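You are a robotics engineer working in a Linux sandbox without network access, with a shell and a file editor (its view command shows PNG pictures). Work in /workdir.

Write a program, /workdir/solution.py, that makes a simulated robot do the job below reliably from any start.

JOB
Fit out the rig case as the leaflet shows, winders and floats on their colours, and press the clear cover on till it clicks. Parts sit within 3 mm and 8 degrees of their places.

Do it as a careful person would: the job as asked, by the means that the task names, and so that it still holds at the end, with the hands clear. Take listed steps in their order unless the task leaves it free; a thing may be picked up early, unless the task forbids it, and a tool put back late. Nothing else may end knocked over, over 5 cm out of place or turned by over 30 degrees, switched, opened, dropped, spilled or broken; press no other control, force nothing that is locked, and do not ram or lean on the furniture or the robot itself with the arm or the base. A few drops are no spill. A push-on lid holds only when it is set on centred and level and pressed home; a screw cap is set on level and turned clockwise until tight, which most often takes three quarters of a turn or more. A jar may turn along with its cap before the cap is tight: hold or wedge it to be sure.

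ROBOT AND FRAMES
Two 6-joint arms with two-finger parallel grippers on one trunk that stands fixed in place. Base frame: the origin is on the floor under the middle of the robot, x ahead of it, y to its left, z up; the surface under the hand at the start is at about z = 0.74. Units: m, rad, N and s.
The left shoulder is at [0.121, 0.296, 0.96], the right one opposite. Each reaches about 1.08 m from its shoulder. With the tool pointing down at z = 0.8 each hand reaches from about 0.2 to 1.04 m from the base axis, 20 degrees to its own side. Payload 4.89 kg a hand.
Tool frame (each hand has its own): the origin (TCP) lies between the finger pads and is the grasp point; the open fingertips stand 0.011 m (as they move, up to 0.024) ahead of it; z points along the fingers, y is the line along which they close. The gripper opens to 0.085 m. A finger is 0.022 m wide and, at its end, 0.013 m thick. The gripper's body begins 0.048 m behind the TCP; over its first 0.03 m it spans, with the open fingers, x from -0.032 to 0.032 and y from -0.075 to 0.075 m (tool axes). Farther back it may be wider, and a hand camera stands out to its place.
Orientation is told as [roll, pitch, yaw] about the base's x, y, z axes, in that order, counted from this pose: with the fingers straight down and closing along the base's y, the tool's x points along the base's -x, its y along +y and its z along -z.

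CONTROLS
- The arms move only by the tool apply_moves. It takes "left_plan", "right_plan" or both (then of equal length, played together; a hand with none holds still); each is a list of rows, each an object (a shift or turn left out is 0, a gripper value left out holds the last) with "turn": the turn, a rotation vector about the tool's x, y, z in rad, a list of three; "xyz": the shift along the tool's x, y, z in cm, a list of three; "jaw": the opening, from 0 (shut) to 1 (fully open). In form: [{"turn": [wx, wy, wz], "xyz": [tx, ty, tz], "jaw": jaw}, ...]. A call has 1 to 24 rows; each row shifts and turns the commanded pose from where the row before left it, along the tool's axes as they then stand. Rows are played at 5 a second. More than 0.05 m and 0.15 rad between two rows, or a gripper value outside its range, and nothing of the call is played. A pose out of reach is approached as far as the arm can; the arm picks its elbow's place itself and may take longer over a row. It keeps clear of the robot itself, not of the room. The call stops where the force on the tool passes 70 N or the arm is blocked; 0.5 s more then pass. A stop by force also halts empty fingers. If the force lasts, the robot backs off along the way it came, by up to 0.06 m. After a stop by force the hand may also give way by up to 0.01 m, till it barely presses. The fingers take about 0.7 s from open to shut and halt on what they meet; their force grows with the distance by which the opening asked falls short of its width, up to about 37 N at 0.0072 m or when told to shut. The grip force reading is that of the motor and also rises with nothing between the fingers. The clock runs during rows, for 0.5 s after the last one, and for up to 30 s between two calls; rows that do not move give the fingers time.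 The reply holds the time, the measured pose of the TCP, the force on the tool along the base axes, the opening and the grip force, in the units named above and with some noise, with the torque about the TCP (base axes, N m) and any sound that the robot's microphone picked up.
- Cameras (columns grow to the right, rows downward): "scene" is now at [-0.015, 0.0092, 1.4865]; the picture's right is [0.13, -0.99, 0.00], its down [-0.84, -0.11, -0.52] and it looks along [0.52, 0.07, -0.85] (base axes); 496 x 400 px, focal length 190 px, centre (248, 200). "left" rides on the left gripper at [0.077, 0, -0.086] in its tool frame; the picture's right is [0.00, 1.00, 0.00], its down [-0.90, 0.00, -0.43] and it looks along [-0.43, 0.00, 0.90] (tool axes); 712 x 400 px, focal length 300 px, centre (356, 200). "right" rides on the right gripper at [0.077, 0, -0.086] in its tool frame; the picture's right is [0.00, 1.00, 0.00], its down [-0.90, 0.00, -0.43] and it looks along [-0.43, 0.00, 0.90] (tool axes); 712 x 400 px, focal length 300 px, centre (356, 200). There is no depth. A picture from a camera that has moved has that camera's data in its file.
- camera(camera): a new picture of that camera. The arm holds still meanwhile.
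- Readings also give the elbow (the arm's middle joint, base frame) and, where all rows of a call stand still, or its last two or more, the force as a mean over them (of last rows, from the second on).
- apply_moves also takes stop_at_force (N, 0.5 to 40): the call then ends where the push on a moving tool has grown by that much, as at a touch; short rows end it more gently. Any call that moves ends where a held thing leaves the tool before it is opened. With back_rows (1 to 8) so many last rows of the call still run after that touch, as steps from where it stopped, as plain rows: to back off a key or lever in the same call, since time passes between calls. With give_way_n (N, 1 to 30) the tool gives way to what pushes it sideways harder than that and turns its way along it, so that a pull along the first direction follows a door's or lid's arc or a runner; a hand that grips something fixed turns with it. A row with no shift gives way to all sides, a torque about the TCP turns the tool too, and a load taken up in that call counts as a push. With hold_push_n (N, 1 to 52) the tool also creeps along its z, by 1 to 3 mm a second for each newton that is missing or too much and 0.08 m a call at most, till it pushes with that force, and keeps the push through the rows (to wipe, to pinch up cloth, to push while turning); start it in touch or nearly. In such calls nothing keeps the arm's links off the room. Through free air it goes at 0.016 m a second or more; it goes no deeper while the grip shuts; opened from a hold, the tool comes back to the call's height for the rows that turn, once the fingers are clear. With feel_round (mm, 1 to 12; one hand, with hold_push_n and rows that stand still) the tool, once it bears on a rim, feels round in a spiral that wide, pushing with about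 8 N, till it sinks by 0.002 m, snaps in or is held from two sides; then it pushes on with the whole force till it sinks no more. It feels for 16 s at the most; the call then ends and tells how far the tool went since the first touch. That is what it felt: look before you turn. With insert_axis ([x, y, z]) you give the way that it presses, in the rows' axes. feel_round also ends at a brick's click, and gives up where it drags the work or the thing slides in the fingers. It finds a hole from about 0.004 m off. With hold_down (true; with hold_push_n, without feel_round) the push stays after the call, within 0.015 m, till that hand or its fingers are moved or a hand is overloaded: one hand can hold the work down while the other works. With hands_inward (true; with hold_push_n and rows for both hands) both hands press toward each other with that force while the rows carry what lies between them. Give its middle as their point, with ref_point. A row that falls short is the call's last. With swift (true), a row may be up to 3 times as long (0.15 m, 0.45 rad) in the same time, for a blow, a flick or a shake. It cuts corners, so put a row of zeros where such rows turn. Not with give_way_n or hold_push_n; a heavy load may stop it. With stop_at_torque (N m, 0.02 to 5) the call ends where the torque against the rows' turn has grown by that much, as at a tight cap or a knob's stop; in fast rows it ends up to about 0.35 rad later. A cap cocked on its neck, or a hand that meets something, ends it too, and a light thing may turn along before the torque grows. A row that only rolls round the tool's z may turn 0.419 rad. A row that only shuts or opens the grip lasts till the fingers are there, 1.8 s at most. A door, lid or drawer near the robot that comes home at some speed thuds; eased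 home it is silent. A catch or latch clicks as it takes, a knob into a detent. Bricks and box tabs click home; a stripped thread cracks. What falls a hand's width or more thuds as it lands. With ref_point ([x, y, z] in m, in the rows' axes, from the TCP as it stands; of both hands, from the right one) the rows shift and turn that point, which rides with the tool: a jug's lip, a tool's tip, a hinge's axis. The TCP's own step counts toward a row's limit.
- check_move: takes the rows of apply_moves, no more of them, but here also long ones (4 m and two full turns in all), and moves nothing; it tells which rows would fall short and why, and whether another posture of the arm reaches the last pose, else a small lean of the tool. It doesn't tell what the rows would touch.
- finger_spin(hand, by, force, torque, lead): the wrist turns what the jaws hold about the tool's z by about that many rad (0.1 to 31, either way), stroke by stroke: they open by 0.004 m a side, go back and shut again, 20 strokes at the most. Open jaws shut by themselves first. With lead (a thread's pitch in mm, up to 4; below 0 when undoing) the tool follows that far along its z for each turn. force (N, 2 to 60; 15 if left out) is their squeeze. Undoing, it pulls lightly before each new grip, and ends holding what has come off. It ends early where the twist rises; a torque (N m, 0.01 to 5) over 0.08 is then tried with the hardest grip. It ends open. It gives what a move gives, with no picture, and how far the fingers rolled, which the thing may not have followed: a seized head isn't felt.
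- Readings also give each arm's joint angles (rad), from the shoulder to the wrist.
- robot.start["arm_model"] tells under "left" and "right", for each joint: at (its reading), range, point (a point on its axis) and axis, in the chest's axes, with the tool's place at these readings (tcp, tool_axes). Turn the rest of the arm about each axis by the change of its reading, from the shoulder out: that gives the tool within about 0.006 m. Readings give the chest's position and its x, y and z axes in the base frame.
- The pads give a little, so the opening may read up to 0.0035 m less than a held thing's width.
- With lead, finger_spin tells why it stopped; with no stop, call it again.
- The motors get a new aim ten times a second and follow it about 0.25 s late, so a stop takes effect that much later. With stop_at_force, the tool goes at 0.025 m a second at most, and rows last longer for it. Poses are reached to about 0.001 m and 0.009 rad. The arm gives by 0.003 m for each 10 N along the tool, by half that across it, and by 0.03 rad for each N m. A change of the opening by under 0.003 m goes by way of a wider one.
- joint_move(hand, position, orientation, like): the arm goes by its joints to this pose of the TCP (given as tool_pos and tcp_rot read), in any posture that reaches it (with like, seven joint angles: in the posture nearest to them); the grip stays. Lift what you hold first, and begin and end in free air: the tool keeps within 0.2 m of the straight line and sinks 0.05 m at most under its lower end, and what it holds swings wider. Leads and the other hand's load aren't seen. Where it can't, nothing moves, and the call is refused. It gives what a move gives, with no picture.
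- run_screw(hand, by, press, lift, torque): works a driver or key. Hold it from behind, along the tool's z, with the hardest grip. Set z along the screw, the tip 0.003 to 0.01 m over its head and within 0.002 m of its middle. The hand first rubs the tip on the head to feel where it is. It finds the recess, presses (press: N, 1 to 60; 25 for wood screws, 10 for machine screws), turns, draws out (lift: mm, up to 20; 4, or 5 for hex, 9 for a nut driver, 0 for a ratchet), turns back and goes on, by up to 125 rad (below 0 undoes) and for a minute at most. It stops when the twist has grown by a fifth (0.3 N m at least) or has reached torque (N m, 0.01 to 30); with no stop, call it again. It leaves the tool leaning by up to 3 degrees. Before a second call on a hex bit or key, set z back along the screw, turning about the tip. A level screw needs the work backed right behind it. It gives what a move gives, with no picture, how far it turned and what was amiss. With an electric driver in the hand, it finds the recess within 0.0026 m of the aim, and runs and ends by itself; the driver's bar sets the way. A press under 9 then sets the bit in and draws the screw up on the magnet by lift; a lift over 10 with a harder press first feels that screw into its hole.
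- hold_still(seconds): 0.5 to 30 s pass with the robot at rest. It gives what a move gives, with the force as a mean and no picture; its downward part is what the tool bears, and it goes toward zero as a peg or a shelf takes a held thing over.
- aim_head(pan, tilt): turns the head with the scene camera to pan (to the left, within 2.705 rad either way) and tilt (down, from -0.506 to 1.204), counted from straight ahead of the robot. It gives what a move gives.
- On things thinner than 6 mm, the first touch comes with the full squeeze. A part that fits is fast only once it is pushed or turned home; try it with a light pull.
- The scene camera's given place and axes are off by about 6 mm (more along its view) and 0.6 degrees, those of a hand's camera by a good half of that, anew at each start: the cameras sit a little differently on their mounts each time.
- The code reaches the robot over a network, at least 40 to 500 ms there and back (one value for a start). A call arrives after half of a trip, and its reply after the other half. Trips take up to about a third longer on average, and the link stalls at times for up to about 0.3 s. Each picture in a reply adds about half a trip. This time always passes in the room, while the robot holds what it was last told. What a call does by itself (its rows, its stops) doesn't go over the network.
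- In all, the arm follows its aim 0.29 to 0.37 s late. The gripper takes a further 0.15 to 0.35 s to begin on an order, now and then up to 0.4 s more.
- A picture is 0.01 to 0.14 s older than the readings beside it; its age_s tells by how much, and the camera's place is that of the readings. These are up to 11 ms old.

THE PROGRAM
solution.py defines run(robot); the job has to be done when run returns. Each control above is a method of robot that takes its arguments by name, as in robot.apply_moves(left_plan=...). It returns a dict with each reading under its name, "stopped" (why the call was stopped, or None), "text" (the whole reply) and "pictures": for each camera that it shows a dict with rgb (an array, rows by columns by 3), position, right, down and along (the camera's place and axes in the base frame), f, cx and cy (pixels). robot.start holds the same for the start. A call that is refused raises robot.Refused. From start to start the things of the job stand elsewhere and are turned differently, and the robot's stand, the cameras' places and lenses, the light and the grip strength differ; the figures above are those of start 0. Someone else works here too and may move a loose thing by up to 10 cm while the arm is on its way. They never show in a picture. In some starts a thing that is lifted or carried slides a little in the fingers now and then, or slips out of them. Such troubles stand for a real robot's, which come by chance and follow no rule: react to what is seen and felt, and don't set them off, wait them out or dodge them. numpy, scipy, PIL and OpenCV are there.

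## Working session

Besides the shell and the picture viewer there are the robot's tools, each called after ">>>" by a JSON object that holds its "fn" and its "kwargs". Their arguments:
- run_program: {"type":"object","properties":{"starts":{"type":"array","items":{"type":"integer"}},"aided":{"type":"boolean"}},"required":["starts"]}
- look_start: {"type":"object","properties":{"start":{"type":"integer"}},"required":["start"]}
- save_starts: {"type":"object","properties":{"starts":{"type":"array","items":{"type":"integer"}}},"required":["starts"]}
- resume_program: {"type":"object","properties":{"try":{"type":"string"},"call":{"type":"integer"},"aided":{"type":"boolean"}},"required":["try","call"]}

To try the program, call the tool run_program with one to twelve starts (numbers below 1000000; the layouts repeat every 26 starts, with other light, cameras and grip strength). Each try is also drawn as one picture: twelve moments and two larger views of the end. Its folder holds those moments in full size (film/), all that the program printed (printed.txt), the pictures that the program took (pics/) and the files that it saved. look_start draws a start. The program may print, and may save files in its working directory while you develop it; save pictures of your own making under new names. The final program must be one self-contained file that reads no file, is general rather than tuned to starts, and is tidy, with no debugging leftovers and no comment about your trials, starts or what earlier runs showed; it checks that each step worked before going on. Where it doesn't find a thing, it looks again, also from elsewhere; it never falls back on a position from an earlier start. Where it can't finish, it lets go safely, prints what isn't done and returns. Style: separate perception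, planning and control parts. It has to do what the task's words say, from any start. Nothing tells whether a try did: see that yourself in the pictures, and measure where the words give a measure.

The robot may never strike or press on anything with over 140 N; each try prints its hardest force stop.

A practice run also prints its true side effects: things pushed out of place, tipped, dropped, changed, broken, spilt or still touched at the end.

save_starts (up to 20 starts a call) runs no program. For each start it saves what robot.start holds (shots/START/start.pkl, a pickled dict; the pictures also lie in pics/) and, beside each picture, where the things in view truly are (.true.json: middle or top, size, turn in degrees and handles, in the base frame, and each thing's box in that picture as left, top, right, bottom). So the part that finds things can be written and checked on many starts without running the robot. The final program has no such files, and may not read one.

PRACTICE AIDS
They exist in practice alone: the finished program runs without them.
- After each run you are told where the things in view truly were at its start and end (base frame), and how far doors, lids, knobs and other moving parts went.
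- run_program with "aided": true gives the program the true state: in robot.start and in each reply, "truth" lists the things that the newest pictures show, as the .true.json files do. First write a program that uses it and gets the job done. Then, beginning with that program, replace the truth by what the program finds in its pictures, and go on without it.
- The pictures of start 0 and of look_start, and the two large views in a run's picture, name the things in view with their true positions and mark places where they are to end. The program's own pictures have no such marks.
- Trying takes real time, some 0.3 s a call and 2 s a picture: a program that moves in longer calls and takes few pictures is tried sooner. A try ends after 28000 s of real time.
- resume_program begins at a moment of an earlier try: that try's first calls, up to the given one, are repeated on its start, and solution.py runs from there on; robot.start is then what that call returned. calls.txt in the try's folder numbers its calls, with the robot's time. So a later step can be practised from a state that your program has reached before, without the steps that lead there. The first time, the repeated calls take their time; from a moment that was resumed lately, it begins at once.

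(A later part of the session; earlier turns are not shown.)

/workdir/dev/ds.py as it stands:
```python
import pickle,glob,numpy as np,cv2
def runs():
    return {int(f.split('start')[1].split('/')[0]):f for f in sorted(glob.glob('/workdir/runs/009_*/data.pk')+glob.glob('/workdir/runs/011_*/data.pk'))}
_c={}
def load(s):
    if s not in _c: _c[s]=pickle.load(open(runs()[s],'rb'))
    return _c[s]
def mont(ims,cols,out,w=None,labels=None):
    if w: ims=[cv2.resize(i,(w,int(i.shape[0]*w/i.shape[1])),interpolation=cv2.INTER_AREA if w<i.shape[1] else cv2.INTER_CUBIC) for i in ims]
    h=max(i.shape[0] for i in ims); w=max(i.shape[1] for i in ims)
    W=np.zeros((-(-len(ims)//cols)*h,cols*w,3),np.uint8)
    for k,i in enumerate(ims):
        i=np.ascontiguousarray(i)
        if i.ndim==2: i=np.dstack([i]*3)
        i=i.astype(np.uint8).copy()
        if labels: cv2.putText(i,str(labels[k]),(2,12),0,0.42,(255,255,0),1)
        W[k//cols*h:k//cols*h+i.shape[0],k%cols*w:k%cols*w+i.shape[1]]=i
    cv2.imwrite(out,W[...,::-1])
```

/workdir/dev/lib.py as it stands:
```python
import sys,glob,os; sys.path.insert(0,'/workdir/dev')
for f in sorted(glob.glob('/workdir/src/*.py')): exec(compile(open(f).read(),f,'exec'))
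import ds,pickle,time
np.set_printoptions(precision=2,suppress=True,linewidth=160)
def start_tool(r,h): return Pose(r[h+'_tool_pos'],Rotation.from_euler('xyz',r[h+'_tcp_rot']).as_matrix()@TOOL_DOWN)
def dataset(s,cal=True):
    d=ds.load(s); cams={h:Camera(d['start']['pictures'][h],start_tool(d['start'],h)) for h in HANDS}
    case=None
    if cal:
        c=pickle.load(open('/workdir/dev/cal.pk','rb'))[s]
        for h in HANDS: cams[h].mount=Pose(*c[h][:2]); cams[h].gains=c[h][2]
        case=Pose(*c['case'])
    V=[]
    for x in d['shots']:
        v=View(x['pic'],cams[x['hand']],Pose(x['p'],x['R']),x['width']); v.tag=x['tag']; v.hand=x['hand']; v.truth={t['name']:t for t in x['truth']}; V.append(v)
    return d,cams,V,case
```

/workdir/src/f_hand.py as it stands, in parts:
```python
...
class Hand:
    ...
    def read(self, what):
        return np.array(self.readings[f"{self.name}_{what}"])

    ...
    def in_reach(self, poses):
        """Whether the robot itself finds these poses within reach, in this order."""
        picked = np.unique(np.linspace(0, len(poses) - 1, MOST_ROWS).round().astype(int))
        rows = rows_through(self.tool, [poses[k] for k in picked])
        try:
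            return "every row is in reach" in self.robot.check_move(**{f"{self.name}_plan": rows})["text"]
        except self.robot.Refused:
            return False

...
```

```bash
cd /workdir; cat runs/013_start7/log.txt | cut -c1-220
```

```text
case [np.float64(0.81), np.float64(0.8)]
calibrated left 6 0.92
  [70] survey cover 0.00 at [ 580.9 -265.2  781.7] tilt 0.0 yaw 73.3 | err [ 0.9  1.8 -0.3] true tilt 0 yaw -107.0
  [70] survey long divider 0.00 at [439.5  94.4 768.8] tilt 0.0 yaw -89.9 | err [-0.5 -0.6 -1.2] true tilt 0 yaw -90.0
  [70] survey short divider 0.00 at [314.5 164.8 770. ] tilt 0.0 yaw -89.9 | err [-0.5 -0.2 -0. ] true tilt 0 yaw -90.0
  [70] survey blue winder 0.00 at [374.7 129.1 775.7] tilt 90.4 yaw 84.4 | err [-0.3  0.1  0.7] true tilt 0 yaw -5.0
  [70] survey tub 0.00 at [269.7   9.7 764.5] tilt 26.5 yaw -171.8 | err [-0.3  0.7  1.5] true tilt 23 yaw -132.0
  [70] survey green winder 0.00 at [532.8 235.8 774.6] tilt 89.5 yaw 30.0 | err [-0.2 -0.2 -0.4] true tilt 0 yaw -63.0
  [70] survey red winder 0.00 at [498.7 -51.1 775. ] tilt 90.0 yaw -86.4 | err [ 0.7 -0.1  0. ] true tilt 0 yaw -85.0
  [70] survey yellow winder 0.00 at [654.1 221.8 766.1] tilt 90.1 yaw 25.2 | err [ 0.1 -0.2  0.1] true tilt 0 yaw -64.0
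  [70] survey orange winder 0.00 at [481.  149.  775.6] tilt 89.8 yaw 92.2 | err [0.  0.  0.6] true tilt 0 yaw -176.0
  [70] survey orange float 0.00 at [250.3 113.5 767. ] tilt 0.0 yaw -17.9 | err [-0.7  0.5  0. ] true tilt 0 yaw 140.0
  [70] survey white float 0.00 at [472.9 248.1 776. ] tilt 0.0 yaw -2.3 | err [-0.1  0.1  0. ] true tilt 0 yaw -28.0
  [70] survey small sinker 0.00 at [610.7  31.5 758. ] tilt 0.0 yaw 6.6 | err [ 0.7  0.5 -0. ] true tilt 0 yaw 107.0
  [70] survey large sinker 0.00 at [615.6 -28.6 762. ] tilt 0.0 yaw -5.2 | err [ 0.6  0.4 -0. ] true tilt 0 yaw -11.0
  [70] survey medium sinker 0.00 at [370.3 -71.3 769. ] tilt 0.0 yaw 8.4 | err [ 0.3 -0.3  0. ] true tilt 0 yaw -82.0
  [76] examine long divider 0.82 at [439.9  94.2 770.6] tilt 0.0 yaw -89.9 | err [-0.1 -0.8  0.6] true tilt 0 yaw -90.0
  [82] confirm long divider 0.99 at [440.   94.2 777.6] tilt 0.0 yaw -89.9 | err [ 0.  -0.8  7.6] true tilt 0 yaw -90.0
   width 0.004 0.004 19.5
  [98] held long divider 0.00 at [ 345.8 -236.1  853.3] tilt 0.2 yaw -84.9 | err [-0.2 -0.1  0.3] true tilt 0 yaw -85.0
  [98] case case 0.92 at [ 344.9 -234.9  740. ] tilt 0.0 yaw -84.9 | err [ -0.1   0.1 -12. ] true tilt 0 yaw -85.0
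  [103] held long divider 0.00 at [ 344.2 -235.2  790.9] tilt 0.2 yaw -84.9 | err [ 0.2 -0.2  0.9] true tilt 0 yaw -85.0
  [103] case case 0.90 at [ 345.2 -235.2  740. ] tilt 0.0 yaw -84.9 | err [  0.2  -0.2 -12. ] true tilt 0 yaw -85.0
   inserted False [ 1.1  -0.31  0.99] [-0.7 -0.4 -0.4] [-0.12 -0.03  0.  ]
  [111] left long divider 0.00 at [ 346.2 -235.5  767. ] tilt 0.1 yaw -84.9 | err [ 0.2 -0.5  1. ] true tilt 0 yaw -85.0
  [117] examine short divider 0.73 at [314.9 164.6 769.9] tilt 0.0 yaw 90.1 | err [-0.1 -0.4 -0.1] true tilt 0 yaw -90.0
  [123] confirm short divider 0.87 at [314.8 165.6 769.1] tilt 0.0 yaw 90.2 | err [-0.2  0.6 -0.9] true tilt 0 yaw -90.0
   width 0.004 0.004 19.1
  [139] held short divider 0.00 at [ 312.7 -255.3  856.5] tilt 0.1 yaw 5.0 | err [-0.3 -0.3 -0.5] true tilt 0 yaw -175.0
  [139] case case 0.96 at [ 345.6 -234.9  740. ] tilt 0.0 yaw -84.9 | err [ -0.4   0.1 -12. ] true tilt 0 yaw -85.0
  [144] held short divider 0.00 at [ 312.1 -257.   808.5] tilt 0.4 yaw 5.5 | err [-0.9 -0.  -0.5] true tilt 1 yaw -174.0
  [144] case case 0.98 at [ 345.5 -235.2  740. ] tilt 0.0 yaw -84.9 | err [ -0.5  -0.2 -12. ] true tilt 0 yaw -85.0
   inserted True [ 0.58  0.14 -0.61] [-0.7  0.5  3.6] [ 0.02 -0.03  0.02]
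  [153] left short divider 0.00 at [ 312.9 -255.6  765.4] tilt 0.2 yaw 5.0 | err [-0.1  0.4 -0.6] true tilt 0 yaw -175.0
  [159] examine red winder 0.96 at [497.9 -50.9 775.6] tilt 90.1 yaw -2.9 | err [-0.1  0.1  0.6] true tilt 0 yaw -85.0
  [165] confirm red winder 0.77 at [497.9 -50.8 776. ] tilt 90.4 yaw -157.2 | err [-0.1  0.2  1. ] true tilt 0 yaw -85.0
   width 0.0158 0.016 22.7
  [181] held red winder 0.00 at [ 373.9 -136.   859.5] tilt 90.1 yaw -85.0 | err [-0.1  0.   0.5] true tilt 0 yaw -85.0
  [181] case case 0.96 at [ 345.7 -234.9  740. ] tilt 0.0 yaw -84.9 | err [ -0.3   0.1 -12. ] true tilt 0 yaw -85.0
  [186] held red winder 0.00 at [ 373.2 -134.3  794.9] tilt 90.1 yaw -40.0 | err [ 0.2 -0.3  0.9] true tilt 0 yaw -85.0
  [186] case case 0.97 at [ 346.1 -234.9  740. ] tilt 0.0 yaw -84.9 | err [  0.1   0.1 -12. ] true tilt 0 yaw -85.0
   inserted False [0.41 0.78 0.57] [0.7 0.6 0.8] [-0.01 -0.01  0.01]
  [194] left red winder 0.00 at [ 373.8 -134.1  771.6] tilt 89.6 yaw 71.8 | err [-0.2 -0.1  0.6] true tilt 0 yaw -85.0
  [200] examine orange winder 0.92 at [480.9 148.9 775.6] tilt 89.9 yaw -68.3 | err [-0.1 -0.1  0.6] true tilt 0 yaw -176.0
  [206] confirm orange winder 0.73 at [480.8 148.9 776. ] tilt 89.7 yaw -83.3 | err [-0.2 -0.1  1. ] true tilt 0 yaw -176.0
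   width 0.0161 0.016 22.7
  [222] held orange winder 0.00 at [ 376.5 -167.2  859.1] tilt 90.1 yaw -84.9 | err [-0.5 -0.2  0.1] true tilt 0 yaw 95.0
  [222] case case 0.97 at [ 345.6 -233.9  740. ] tilt 0.0 yaw -84.8 | err [ -0.4   0.1 -12. ] true tilt 0 yaw -85.0
  [227] held orange winder 0.00 at [ 375.  -168.9  795.4] tilt 90.1 yaw -129.9 | err [0.  0.1 0.4] true tilt 0 yaw 95.0
  [227] case case 0.95 at [ 345.7 -234.   740. ] tilt 0.0 yaw -84.8 | err [ -0.3   0.  -12. ] true tilt 0 yaw -85.0
   inserted False [ 0.22 -0.13  0.57] [-0.5  0.5  0. ] [-0.02  0.03  0.05]
  [235] left orange winder 0.00 at [ 376.  -168.2  771.6] tilt 90.1 yaw -129.9 | err [ 0.  -0.2  0.6] true tilt 0 yaw 95.0
  [241] examine yellow winder 0.96 at [654.4 221.7 766.1] tilt 90.1 yaw 23.1 | err [ 0.4 -0.3  0.1] true tilt 0 yaw -64.0
  [247] confirm yellow winder 0.75 at [655.3 222.  764.1] tilt 91.3 yaw 16.9 | err [ 1.3 -0.  -1.9] true tilt 0 yaw -64.0
   width 0.0159 0.016 22.8
  [263] held yellow winder 0.00 at [ 378.8 -206.   857.7] tilt 90.1 yaw -11.0 | err [-0.2 -0.  -0.3] true tilt 1 yaw -85.0
  [263] case case 0.97 at [ 345.4 -234.4  740. ] tilt 0.0 yaw -84.9 | err [ -0.6  -0.4 -12. ] true tilt 0 yaw -85.0
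  [268] held yellow winder 0.00 at [ 378.  -200.   794.5] tilt 89.9 yaw 140.0 | err [-1.  -0.  -0.5] true tilt 0 yaw -85.0
  [268] case case 0.92 at [ 345.3 -233.8  740. ] tilt 0.0 yaw -84.9 | err [ -0.7   0.2 -12. ] true tilt 0 yaw -85.0
   inserted False [-0.28 -0.15 -0.33] [0.2 0.2 1.3] [ 0.    0.   -0.01]
  [276] left yellow winder 0.00 at [ 378.4 -201.7  770.7] tilt 89.9 yaw 26.7 | err [-0.6 -0.7 -0.3] true tilt 0 yaw -85.0
  [282] examine green winder 0.97 at [532.7 236.1 775.5] tilt 89.9 yaw 33.3 | err [-0.3  0.1  0.5] true tilt 0 yaw -63.0
  [288] confirm green winder 0.77 at [532.8 236.1 774.9] tilt 90.1 yaw -152.5 | err [-0.2  0.1 -0.1] true tilt 0 yaw -63.0
   width 0.0157 0.016 22.7
  [304] held green winder 0.00 at [ 381.  -233.   860.8] tilt 90.2 yaw -137.9 | err [-0.   0.   1.8] true tilt 1 yaw -85.0
  [304] case case 0.98 at [ 345.8 -233.3  740. ] tilt 0.0 yaw -84.7 | err [ -0.2  -0.3 -12. ] true tilt 0 yaw -85.0
  [309] held green winder 0.00 at [ 381.  -234.3  793.7] tilt 89.7 yaw 95.2 | err [-0.  -0.3  1.7] true tilt 0 yaw -85.0
  [309] case case 0.97 at [ 345.9 -233.3  740. ] tilt 0.0 yaw -84.7 | err [ -0.1  -0.3 -12. ] true tilt 0 yaw -85.0
   inserted False [0.33 0.34 1.27] [-0.8 -0.6  0.2] [ 0.01  0.   -0.01]
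  [317] left green winder 0.00 at [ 382.4 -234.8  772.3] tilt 90.3 yaw -129.8 | err [ 0.4 -0.8  1.3] true tilt 0 yaw -85.0
  [323] examine blue winder 0.99 at [374.4 129.  775. ] tilt 89.6 yaw 86.3 | err [0.4 0.  0. ] true tilt 0 yaw -5.0
  [329] confirm blue winder 0.79 at [374.6 128.6 775.6] tilt 89.9 yaw 85.9 | err [ 0.6 -0.4  0.6] true tilt 0 yaw -5.0
   width 0.0158 0.016 22.6
  [345] held blue winder 0.00 at [ 384.7 -267.5  859.4] tilt 90.1 yaw -129.7 | err [-0.3  0.5  0.4] true tilt 0 yaw -85.0
  [345] case case 0.98 at [ 345.6 -232.7  740. ] tilt 0.0 yaw -84.7 | err [ -0.4   0.3 -12. ] true tilt 0 yaw -85.0
  [350] held blue winder 0.00 at [ 385.5 -268.5  793.7] tilt 90.1 yaw -129.7 | err [0.5 0.5 0.7] true tilt 0 yaw -85.0
  [350] case case 0.96 at [ 345.6 -232.6  740. ] tilt 0.0 yaw -84.8 | err [ -0.4   0.4 -12. ] true tilt 0 yaw -85.0
   inserted False [ 0.53  0.28 -0.03] [-0.7  0.9  0.9] [ 0.01  0.   -0.05]
  [358] left blue winder 0.00 at [ 385.8 -267.7  771. ] tilt 89.7 yaw 34.0 | err [-0.2  0.3 -0. ] true tilt 1 yaw -85.0
  [364] examine tub 0.90 at [269.4   9.5 763.5] tilt 23.4 yaw -123.5 | err [0.4 0.5 0.5] true tilt 23 yaw -132.0
  [371] confirm tub 0.77 at [269.8   8.4 761.1] tilt 23.9 yaw -123.0 | err [ 0.8 -0.6 -1.9] true tilt 23 yaw -132.0
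   width 0.0415 0.042 22.4
  [387] held tub 0.00 at [ 393.2 -317.1  848.1] tilt 0.3 yaw -144.8 | err [ 0.2 -0.1  1.1] true tilt 0 yaw -175.0
  [387] case case 0.94 at [ 345.6 -232.6  740. ] tilt 0.0 yaw -84.7 | err [ -0.4   0.4 -12. ] true tilt 0 yaw -85.0
  [392] held tub 0.00 at [ 388.1 -315.   785.7] tilt 0.3 yaw -144.2 | err [ 0.1 -0.   1.7] true tilt 0 yaw -175.0
  [392] case case 0.86 at [ 345.4 -232.8  740. ] tilt 0.0 yaw -84.7 | err [ -0.6   0.2 -12. ] true tilt 0 yaw -85.0
   inserted False [0.38 0.55 1.03] [-0.1 -0.1  0.5] [0.01 0.02 0.03]
  [400] left tub 0.00 at [ 389.6 -315.5  763. ] tilt 0.2 yaw -144.8 | err [0.6 0.5 1. ] true tilt 0 yaw -176.0
  [406] examine small sinker 0.74 at [610.1  31.2 758. ] tilt 0.0 yaw -9.9 | err [ 0.1  0.2 -0. ] true tilt 0 yaw 107.0
  [412] confirm small sinker 0.59 at [610.7  31.2 758. ] tilt 0.0 yaw -14.1 | err [ 0.7  0.2 -0. ] true tilt 0 yaw 107.0
   width 0.014 0.014 23.0
  [428] held small sinker 0.00 at [ 299.6 -142.6  849.5] tilt 0.3 yaw -54.6 | err [-0.4  0.4 -0.5] true tilt 1 yaw 77.0
  [428] case case 0.92 at [ 345.3 -232.5  740. ] tilt 0.0 yaw -84.7 | err [ -0.7   0.5 -12. ] true tilt 0 yaw -85.0
  [433] held small sinker 0.00 at [ 298.1 -143.4  794.7] tilt 0.3 yaw -55.1 | err [ 0.1  0.6 -0.3] true tilt 1 yaw 76.0
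  [433] case case 0.35 at [ 345.  -232.1  740. ] tilt 0.0 yaw -84.6 | err [ -1.    0.9 -12. ] true tilt 0 yaw -85.0
   inserted True [ 0.53 -0.25  1.03] [-1.1  0.2 -0.2] [-0.01  0.04  0.01]
  [441] left small sinker 0.00 at [ 299.4 -143.7  771.5] tilt 0.3 yaw -55.0 | err [-0.6  0.3  8.5] true tilt 0 yaw 70.0
  [447] examine medium sinker 0.67 at [370.  -71.1 769. ] tilt 0.0 yaw -2.4 | err [ 0.  -0.1 -0. ] true tilt 0 yaw -82.0
  [453] confirm medium sinker 0.53 at [370.  -71.1 769. ] tilt 0.0 yaw -15.4 | err [ 0.  -0.1 -0. ] true tilt 0 yaw -82.0
   width 0.0178 0.018000000000000002 22.8
  [469] held medium sinker 0.00 at [ 302.4 -180.7  849.6] tilt 0.2 yaw -84.3 | err [-0.6  0.3 -1.4] true tilt 0 yaw -89.0
  [469] case case 0.86 at [ 345.9 -232.   740. ] tilt 0.0 yaw -84.3 | err [ -0.1   1.  -12. ] true tilt 0 yaw -85.0
  [474] held medium sinker 0.00 at [ 303.1 -180.   793.7] tilt 0.2 yaw -84.3 | err [ 0.1 -0.  -1.3] true tilt 0 yaw -89.0
  [474] case case 0.72 at [ 345.9 -232.3  740. ] tilt 0.0 yaw -84.5 | err [ -0.1   0.7 -12. ] true tilt 0 yaw -85.0
   inserted True [ 0.56  0.05 -0.47] [-1.8  0.6  0. ] [0.01 0.   0.01]
  [482] left medium sinker 0.00 at [ 303.1 -180.2  768. ] tilt 0.2 yaw -84.4 | err [0.1 0.8 3. ] true tilt 0 yaw -93.0
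  [488] examine large sinker 0.75 at [615.1 -28.5 762. ] tilt 0.0 yaw -0.8 | err [ 0.1  0.5 -0. ] true tilt 0 yaw -11.0
  [494] confirm large sinker 0.60 at [615.  -28.4 762. ] tilt 0.0 yaw 3.9 | err [-0.   0.6 -0. ] true tilt 0 yaw -11.0
   width 0.0219 0.022 23.4
  [510] held large sinker 0.00 at [ 307.8 -220.1  852.2] tilt 0.3 yaw -54.4 | err [-0.2  0.9 -0.8] true tilt 0 yaw -35.0
  [510] case case 0.98 at [ 345.6 -232.6  740. ] tilt 0.0 yaw -84.8 | err [ -0.4   0.4 -12. ] true tilt 0 yaw -85.0
  [515] held large sinker 0.00 at [ 305.2 -220.1  790. ] tilt 0.2 yaw -54.4 | err [ 0.2  0.9 -0. ] true tilt 1 yaw -35.0
  [515] case case 0.71 at [ 345.2 -232.5  740. ] tilt 0.0 yaw -84.7 | err [ -0.8   0.5 -12. ] true tilt 0 yaw -85.0
   inserted False [ 0.46 -0.11 -0.4 ] [-0.3 -0.1  0.3] [-0.03 -0.02  0.  ]
  [523] left large sinker 0.00 at [ 306.3 -221.2  766.6] tilt 0.2 yaw -54.4 | err [-0.7  0.8 -0.4] true tilt 0 yaw -35.0
  [529] examine orange float 0.90 at [251.3 113.2 767. ] tilt 0.0 yaw -0.1 | err [0.3 0.2 0. ] true tilt 0 yaw 140.0
  [535] confirm orange float 0.74 at [251.1 112.5 767. ] tilt 0.0 yaw -5.1 | err [ 0.1 -0.5  0. ] true tilt 0 yaw 140.0
   width 0.0249 0.025 23.1
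  [551] held orange float 0.00 at [ 310.5 -285.7  861.3] tilt 0.4 yaw -85.0 | err [0.5 0.3 0.3] true tilt 1 yaw 130.0
  [551] case case 0.90 at [ 345.6 -232.9  740. ] tilt 0.0 yaw -84.7 | err [ -0.4   0.1 -12. ] true tilt 0 yaw -85.0
  [556] held orange float 0.00 at [ 312.7 -286.7  794.2] tilt 0.2 yaw -84.5 | err [-0.3  0.3  0.2] true tilt 1 yaw 130.0
  [556] case case 0.74 at [ 345.6 -232.9  740. ] tilt 0.0 yaw -84.6 | err [ -0.4   0.1 -12. ] true tilt 0 yaw -85.0
   inserted False [ 0.39 -0.17  0.27] [ 0.  -0.8  1.1] [0.02 0.04 0.02]
  [564] left orange float 0.00 at [ 312.9 -286.5  772.3] tilt 0.4 yaw -84.5 | err [-0.1  0.5  0.3] true tilt 0 yaw 130.0
  [570] examine white float 0.79 at [472.9 247.9 776. ] tilt 0.0 yaw -33.5 | err [-0.1 -0.1  0. ] true tilt 0 yaw -28.0
  [576] confirm white float 0.63 at [473.2 248.1 776. ] tilt 0.0 yaw -33.9 | err [0.2 0.1 0. ] true tilt 0 yaw -28.0
   width 0.0247 0.025 22.8
  [592] held white float 0.00 at [ 317.8 -329.1  855.7] tilt 0.3 yaw -39.5 | err [ 0.8 -1.1 -0.3] true tilt 0 yaw -64.0
  [592] case case 0.58 at [ 345.9 -233.4  740. ] tilt 0.0 yaw -84.5 | err [ -0.1  -0.4 -12. ] true tilt 0 yaw -84.0
  [597] held white float 0.00 at [ 316.7 -328.2  795.5] tilt 0.1 yaw -39.5 | err [ 0.7 -1.2 -0.5] true tilt 0 yaw -64.0
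  [597] case case 0.56 at [ 345.7 -233.4  740. ] tilt 0.0 yaw -84.5 | err [ -0.3  -0.4 -12. ] true tilt 0 yaw -84.0
   inserted False [ 0.27  0.19 -0.03] [ 1.1 -0.8 -0.2] [ 0.   -0.01  0.02]
  [605] left white float 0.00 at [ 317.1 -328.4  772. ] tilt 0.3 yaw -39.0 | err [ 1.1 -0.4 -0. ] true tilt 0 yaw -64.0
  [611] examine cover 0.90 at [ 580.  -267.1  781.4] tilt 0.0 yaw 73.2 | err [-0.  -0.1 -0.6] true tilt 0 yaw -107.0
  [618] confirm cover 0.71 at [ 581.2 -263.1  784.9] tilt 0.0 yaw 72.8 | err [1.2 3.9 2.9] true tilt 0 yaw -107.0
   width 0.0159 0.014 23.1
  [632] held cover 0.00 at [ 355.9 -236.   814.7] tilt 1.9 yaw -84.9 | err [-4.1 -0.  -2.3] true tilt 9 yaw -89.0
  [632] case case 0.31 at [ 237.6 -271.3  740. ] tilt 0.0 yaw -89.0 | err [  0.6 -39.3 -12. ] true tilt 0 yaw -89.0
  [637] held cover 0.00 at [ 345.  -232.6  815.3] tilt 0.5 yaw -85.1 | err [-11.    4.4 -11.7] true tilt 18 yaw -89.0
  [637] case case 0.40 at [ 237.1 -232.7  740. ] tilt 0.0 yaw -89.1 | err [  0.1   0.3 -12. ] true tilt 0 yaw -89.0
   inserted False [ 0.62  0.25 12.23] [ 5.2 -0.1 -0.5] [ 0.1  -0.29 -0.39]
   pressed [ 6.32 -1.15  2.53] time: 942.9
left_tool_pos: [0.352, -0.2345, 0.8579]
left_tcp_rot: [0.01, -0.014, -1.47]
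left_force: [18.1, -1.7, 18.4]
left_torque: [0.07, -0.45, -0.58]
left_gripper_width: 0.0198
left_gripper_force: 23.1
left_joint angles: [0.963, 0.663, 0.0, 1.435, 2.114, 1.573, -0.506]
left_elbow: [0.2029, 0.2019, 1.2964]
right_tool_pos: [0.4032, -0.3782, 1.3983]
right_tcp_rot: [-0.005, 0.004, 0.0]
right_force: [-0.5, -0.2, 0.3]
right_torque: [-0.01, 0.0, -0.02]
right_gripper_width: 0.0851
right_gripper_force: 0.1
right_joint angles: [-0.274, -0.171, 0.0, 1.012, 0.84, 1.576, -0.272]
right_elbow: [-0.0086, -0.3932, 1.3772]
left joints allow a turn about the tool's z of: [2.443, -3.491]
chest position: [-0.0, 0.0003, 0.96]
chest axes: [[1.0, 0.0, 0.0], [0.0, 1.0, -0.0002], [0.0, 0.0002, 1.0]]
head pan, tilt: [-0.197, 1.002]
  [646] left cover 0.00 at [ 352.6 -235.2  805.5] tilt 1.0 yaw -84.2 | err [ -7.4   4.8 -10.5] true tilt 9 yaw -89.0
The rig case is fitted out and closed.
 cpu 51
```

View /workdir/runs/013_start7/film.png

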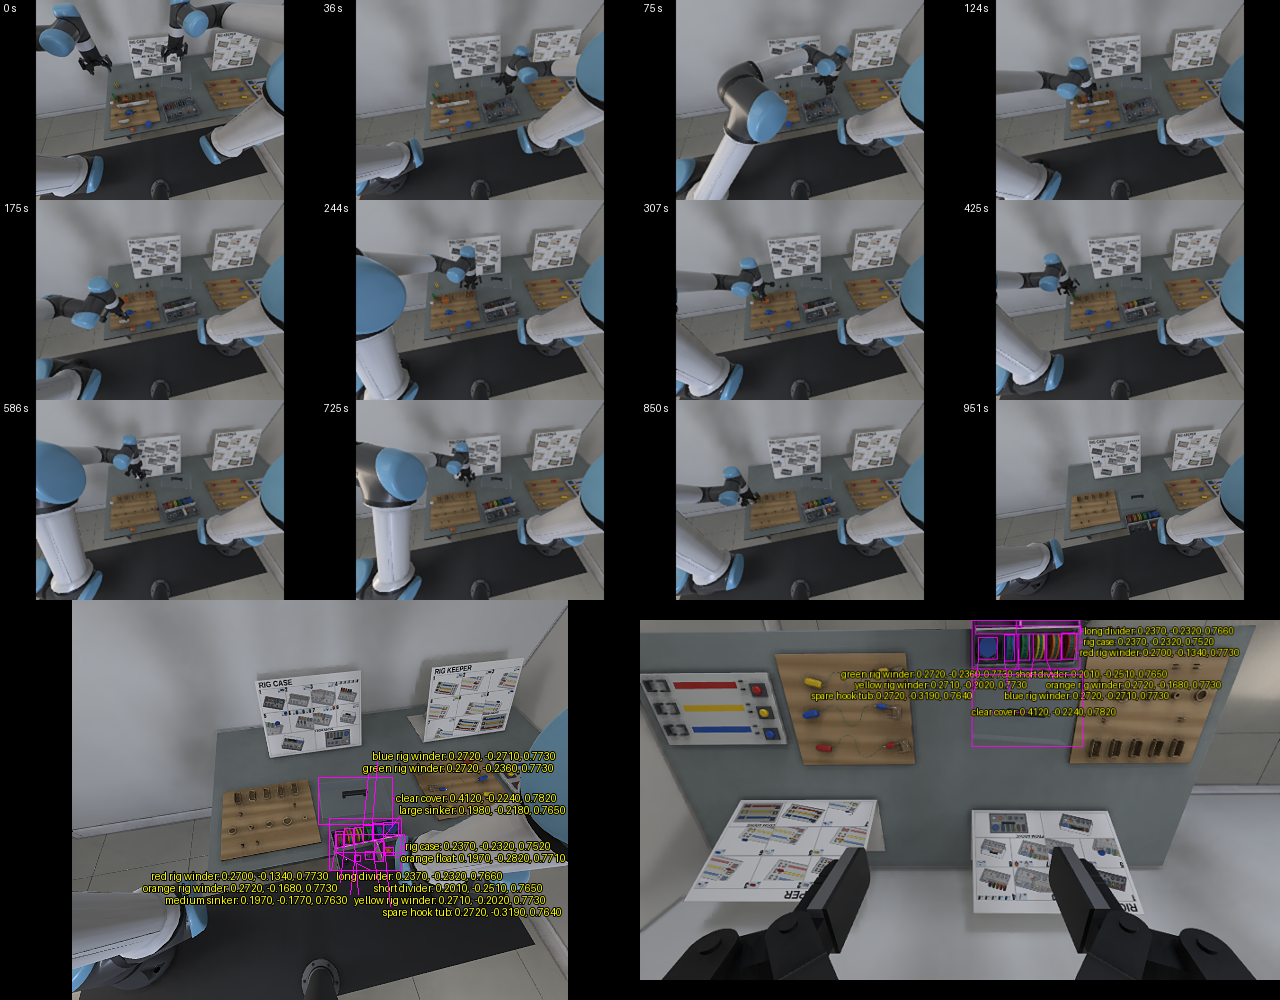

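```bash
cd /workdir; grep -v -e "held" -e "case case 0.[89]" -e "^left_" -e "^right_" runs/013_start0/log.txt | cut -c1-170 | grep -v "confirm .* 0.[6-9]" | head -90; cat > dev/rp.py <<'E'
exec(open('/workdir/dev/lib.py').read())
def load_log(run):
    d=glob.glob(f'/workdir/runs/{run}*')[0]
    L=pickle.load(open(d+'/log.pk','rb'))
    for m,k,r in L:
        for p in (r.get('pictures') or {}).values(): p['png']=p['rgb']; p['rgb']=None
    return L
def pic(L,i,c=None):
    r=L[i][2]['pictures']; p=dict(r[c or L[i][1]['camera']]); p['rgb']=cv2.imdecode(p['png'],1); return p
E
python3 - <<'E'
exec(open('/workdir/dev/rp.py').read())
L=load_log('013_start7')
for i in range(1,40):
    m,k,r=L[i]; print(i,m,list(k)[0][:1],len(list(k.values())[0]), r['text'][:150].replace('\n',' ') if m=='check_move' else r.get('stopped'))
ds.mont([pic(L,i)['rgb'] for i in (103,144,350,392,433,515,556,597)],2,'v/a.png')
E
```

```text
case [np.float64(0.9), np.float64(0.97)]
calibrated left 6 0.91
  [70] survey cover 0.00 at [515.7 -95.8 781.3] tilt 0.0 yaw 83.9 | err [-4.3  2.2 -0.7] true tilt 0 yaw -97.0
  [70] survey long divider 0.00 at [439.6 245.1 769.5] tilt 0.0 yaw -90.0 | err [-0.4  0.1 -0.5] true tilt 0 yaw -90.0
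  [70] survey short divider 0.00 at [314.7 315.2 770.1] tilt 0.0 yaw -90.1 | err [-0.3  0.2  0.1] true tilt 0 yaw -90.0
  [70] survey blue winder 0.00 at [527.1 404.1 775.1] tilt 89.3 yaw -65.5 | err [0.1 0.1 0.1] true tilt 0 yaw 24.0
  [70] survey red winder 0.00 at [473.9 180.1 775.7] tilt 89.8 yaw 96.7 | err [-0.1  0.1  0.7] true tilt 0 yaw -166.0
  [70] survey orange winder 0.00 at [317.8 199.3 775.5] tilt 89.9 yaw 97.6 | err [-0.2  0.3  0.5] true tilt 0 yaw -172.0
  [70] survey green winder 0.00 at [252.6 295.2 766.2] tilt 90.7 yaw 99.2 | err [-0.4  0.2  0.2] true tilt 0 yaw -179.0
  [70] survey tub 0.00 at [504.   77.8 767.9] tilt 2.3 yaw -2.8 | err [0.  0.8 1.9] true tilt 0 yaw 20.0
  [70] survey yellow winder 0.00 at [623.4 138.1 766. ] tilt 90.0 yaw 134.5 | err [-0.6  0.1  0. ] true tilt 0 yaw 136.0
  [70] survey orange float 0.00 at [375.7 231.8 776. ] tilt 0.0 yaw -27.1 | err [-0.3  0.8  0. ] true tilt 0 yaw 179.0
  [70] survey white float 0.00 at [464.9 440.4 767. ] tilt 0.0 yaw -3.4 | err [-0.1  0.4  0. ] true tilt 0 yaw 144.0
  [70] survey medium sinker 0.00 at [247.7 215.6 760. ] tilt 0.0 yaw 12.0 | err [-0.3 -0.4 -0. ] true tilt 0 yaw 73.0
  [70] survey large sinker 0.00 at [377.  344.3 771. ] tilt 0.0 yaw 3.9 | err [ 0.   0.3 -0. ] true tilt 0 yaw 43.0
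  [70] survey small sinker 0.00 at [261.4  78.2 758. ] tilt 0.0 yaw 4.8 | err [-0.6  0.2  0. ] true tilt 0 yaw -156.0
  [76] examine long divider 0.79 at [439.9 245.5 770. ] tilt 0.0 yaw -89.9 | err [-0.1  0.5 -0. ] true tilt 0 yaw -90.0
   width 0.004 0.004 32.8
  [104] case case 0.78 at [328.5 -82.  740. ] tilt 0.0 yaw -91.9 | err [  0.5  -0.  -12. ] true tilt 0 yaw -92.0
   inserted False [ 0.35  0.34 -0.51] [-0.4 -0.9  0.8] [0.09 0.01 0.08]
  [112] left long divider 0.00 at [329.  -81.7 765.5] tilt 0.2 yaw -92.1 | err [-0.   0.3 -0.5] true tilt 0 yaw -92.0
  [118] examine short divider 0.61 at [315.1 315.6 770.1] tilt 0.0 yaw -90.1 | err [0.1 0.6 0.1] true tilt 0 yaw -90.0
   width 0.004 0.004 33.1
   inserted False [-0.01  0.44  0.09] [ 0.2 -0.8  0.7] [-0.02  0.    0.02]
  [159] left short divider 0.00 at [293.1 -98.1 766.1] tilt 0.0 yaw 177.9 | err [ 0.1 -0.1  0.1] true tilt 0 yaw 178.0
  [165] examine red winder 0.96 at [474.2 179.9 775.6] tilt 90.0 yaw -74.6 | err [ 0.2 -0.1  0.6] true tilt 0 yaw -167.0
   width 0.0158 0.016 36.9
   inserted False [-0.51 -0.11  0.47] [0.2 0.1 1.6] [ 0.03 -0.04 -0.01]
  [200] left red winder 0.00 at [367.6  13.6 771.5] tilt 90.2 yaw -91.7 | err [-0.4 -0.4  0.5] true tilt 0 yaw -92.0
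  [206] examine orange winder 0.96 at [318.  199.  775.6] tilt 89.8 yaw -81.3 | err [ 0.  -0.   0.6] true tilt 0 yaw -172.0
   width 0.0162 0.016 36.7
   inserted False [ 0.42 -0.07  0.37] [-0.2 -0.2  0.7] [ 0.03 -0.02  0.03]
  [241] left orange winder 0.00 at [367.1 -20.3 771.4] tilt 90.2 yaw -92.1 | err [ 0.1 -0.3  0.4] true tilt 0 yaw -92.0
  [247] examine yellow winder 0.91 at [623.6 137.9 766. ] tilt 90.0 yaw 134.1 | err [-0.4 -0.1  0. ] true tilt 0 yaw 136.0
   width 0.0162 0.016 37.1
   inserted False [-0.05  0.21 -0.53] [-0.2 -0.1  0.6] [ 0.    0.05 -0.04]
  [282] left yellow winder 0.00 at [365.8 -53.9 770.5] tilt 89.8 yaw 27.9 | err [-0.2  0.1 -0.5] true tilt 0 yaw 88.0
  [288] examine green winder 0.99 at [253.2 294.9 765.4] tilt 89.9 yaw 88.3 | err [ 0.2 -0.1 -0.6] true tilt 0 yaw -179.0
   width 0.0158 0.016 37.0
   inserted False [-0.09  0.61 -0.23] [-0.6  0.   1.2] [-0.02  0.01  0.01]
  [323] left green winder 0.00 at [364.2 -87.5 770.8] tilt 89.9 yaw 88.0 | err [ 0.2 -1.5 -0.2] true tilt 45 yaw -92.0
  [329] examine blue winder 0.96 at [526.8 403.8 775.6] tilt 89.5 yaw 105.7 | err [-0.2 -0.2  0.6] true tilt 0 yaw 24.0
   width 0.016 0.016 37.0
   inserted False [ 0.23 -0.15  0.07] [-0.1 -1.3  1. ] [0.01 0.01 0.03]
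  [364] left blue winder 0.00 at [ 363.6 -120.7  771.1] tilt 90.4 yaw -127.4 | err [-0.4  0.3  0.1] true tilt 0 yaw -92.0
  [370] examine tub 0.87 at [503.6  77.2 766.9] tilt 1.2 yaw -3.4 | err [-0.4  0.2  0.9] true tilt 0 yaw 20.0
   width 0.042 0.042 36.4
  [397] case case 0.72 at [328.8 -80.  740. ] tilt 0.0 yaw -91.9 | err [ -0.2  -0.  -12. ] true tilt 0 yaw -92.0
   inserted False [-0.62 -0.02  0.63] [-0.5 -0.8  2. ] [-0.02 -0.02 -0.03]
  [405] left tub 0.00 at [ 361.3 -168.3  762.6] tilt 0.3 yaw -31.9 | err [-0.7 -0.3  0.6] true tilt 0 yaw 37.0
  [411] examine small sinker 0.63 at [262.1  78.4 758. ] tilt 0.0 yaw 10.5 | err [0.1 0.4 0. ] true tilt 0 yaw -156.0
   width 0.0138 0.014 37.0
  [438] case case 0.37 at [327.9 -78.1 740. ] tilt 0.0 yaw -92.1 | err [ -1.1   1.9 -12. ] true tilt 0 yaw -92.0
   inserted True [ 0.38  0.11 -0.07] [ 0.9 -1.5  1.2] [-0.03 -0.03  0.01]
  [446] left small sinker 0.00 at [293.9  14.4 770.4] tilt 0.4 yaw -47.1 | err [-0.1 -0.6  7.4] true tilt 0 yaw -141.0
  [452] examine medium sinker 0.67 at [247.7 215.5 760. ] tilt 0.0 yaw 57.3 | err [-0.3 -0.5 -0. ] true tilt 0 yaw 73.0
no plan
  [486] examine large sinker 0.67 at [376.6 344.  771. ] tilt 0.0 yaw 12.5 | err [-0.4  0.  -0. ] true tilt 0 yaw 42.0
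  [492] confirm large sinker 0.54 at [376.4 344.  771. ] tilt 0.0 yaw 14.9 | err [-0.6 -0.  -0. ] true tilt 0 yaw 42.0
   width 0.0216 0.022 37.3
   inserted False [-0.16 -0.79  0.3 ] [ 0.  -0.6  0.6] [ 0.   -0.02 -0.05]
  [521] left large sinker 0.00 at [290.7 -64.  767.3] tilt 0.2 yaw -61.7 | err [-0.3 -0.   0.3] true tilt 0 yaw -32.0
  [527] examine orange float 0.86 at [376.1 231.1 776. ] tilt 0.0 yaw -3.9 | err [ 0.1  0.1 -0. ] true tilt 0 yaw 179.0
   width 0.0251 0.025 36.5
  [554] case case 0.77 at [328.2 -79.6 740. ] tilt 0.0 yaw -91.8 | err [  0.2   0.4 -12. ] true tilt 0 yaw -92.0
   inserted False [ 0.62 -0.17 -0.73] [0.5 0.1 0.3] [-0.04  0.    0.01]
  [562] left orange float 0.00 at [ 289.2 -128.5  771.3] tilt 0.3 yaw -91.9 | err [ 0.2  0.5 -0.7] true tilt 0 yaw 106.0
  [568] examine white float 0.64 at [465.3 439.9 767. ] tilt 0.0 yaw -0.2 | err [ 0.3 -0.1  0. ] true tilt 0 yaw 144.0
   width 0.0248 0.025 36.8
  [590] case case 0.71 at [328.3 -79.6 740. ] tilt 0.0 yaw -92.1 | err [  0.3   0.4 -12. ] true tilt 0 yaw -92.0
  [595] case case 0.54 at [328.2 -79.7 740. ] tilt 0.0 yaw -91.9 | err [  0.2   0.3 -12. ] true tilt 0 yaw -92.0
   inserted False [ 0.48 -0.47 -0.13] [ 0.2 -1.   0.7] [-0.06  0.    0.01]
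  [603] left white float 0.00 at [ 287.7 -170.9  771.9] tilt 0.1 yaw -46.9 | err [-0.3  0.1 -0.1] true tilt 0 yaw 67.0
  [609] examine cover 0.79 at [520.5 -98.  781.2] tilt 0.0 yaw 83.5 | err [ 0.5 -0.  -0.8] true tilt 0 yaw -97.0
   width 0.0158 0.014 36.2
  [632] case case 0.44 at [235.1 -69.1 740. ] tilt 0.0 yaw -90.0 | err [  0.1  -0.1 -12. ] true tilt 0 yaw -90.0
  [634] STOP stopped in row 2 (left hand): the force on the tool passed its limit at 82 N (the readings are from after the stop); the commanded pose is now the measured o
cover: the hand was stopped while it took aim
CRASH Traceback (most recent call last):
  File "solution.py", line 1658, in run
    try: _run(_Rec(robot))
         ~~~~^^^^^^^^^^^^^
  File "solution.py", line 1620, in run
    undone = job.do()
  File "solution.py", line 1615, in do
    return [name for name in SHAPES if not self.fit_part(name)]
                                           ~~~~~~~~~~~~~^^^^^^
  File "solution.py", line 1591, in fit_part
    views = self.lookout.locate(name)
  File "solution.py", line 1468, in locate
1 check_move l 12 every row is in reach
2 apply_moves l 13 None
3 check_move r 5 every row is in reach
4 apply_moves r 6 None
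5 camera c 5 None
6 check_move r 5 every row is in reach
7 apply_moves r 6 None
8 camera c 5 None
9 check_move r 9 every row is in reach
10 apply_moves r 10 None
11 camera c 5 None
12 check_move r 15 every row is in reach
13 apply_moves r 16 None
14 camera c 5 None
15 check_move r 6 every row is in reach
16 apply_moves r 7 None
17 camera c 5 None
18 check_move r 15 every row is in reach
19 apply_moves r 16 None
20 camera c 5 None
21 check_move r 15 every row is in reach
22 apply_moves r 16 None
23 camera c 5 None
24 check_move r 6 every row is in reach
25 apply_moves r 7 None
26 camera c 5 None
27 check_move r 15 every row is in reach
28 apply_moves r 16 None
29 check_move l 10 every row is in reach
30 apply_moves l 11 None
31 camera c 4 None
32 check_move l 5 every row is in reach
33 apply_moves l 6 None
34 camera c 4 None
35 check_move l 13 every row is in reach
36 apply_moves l 14 None
37 camera c 4 None
38 check_move l 15 every row is in reach
39 apply_moves l 16 None
```

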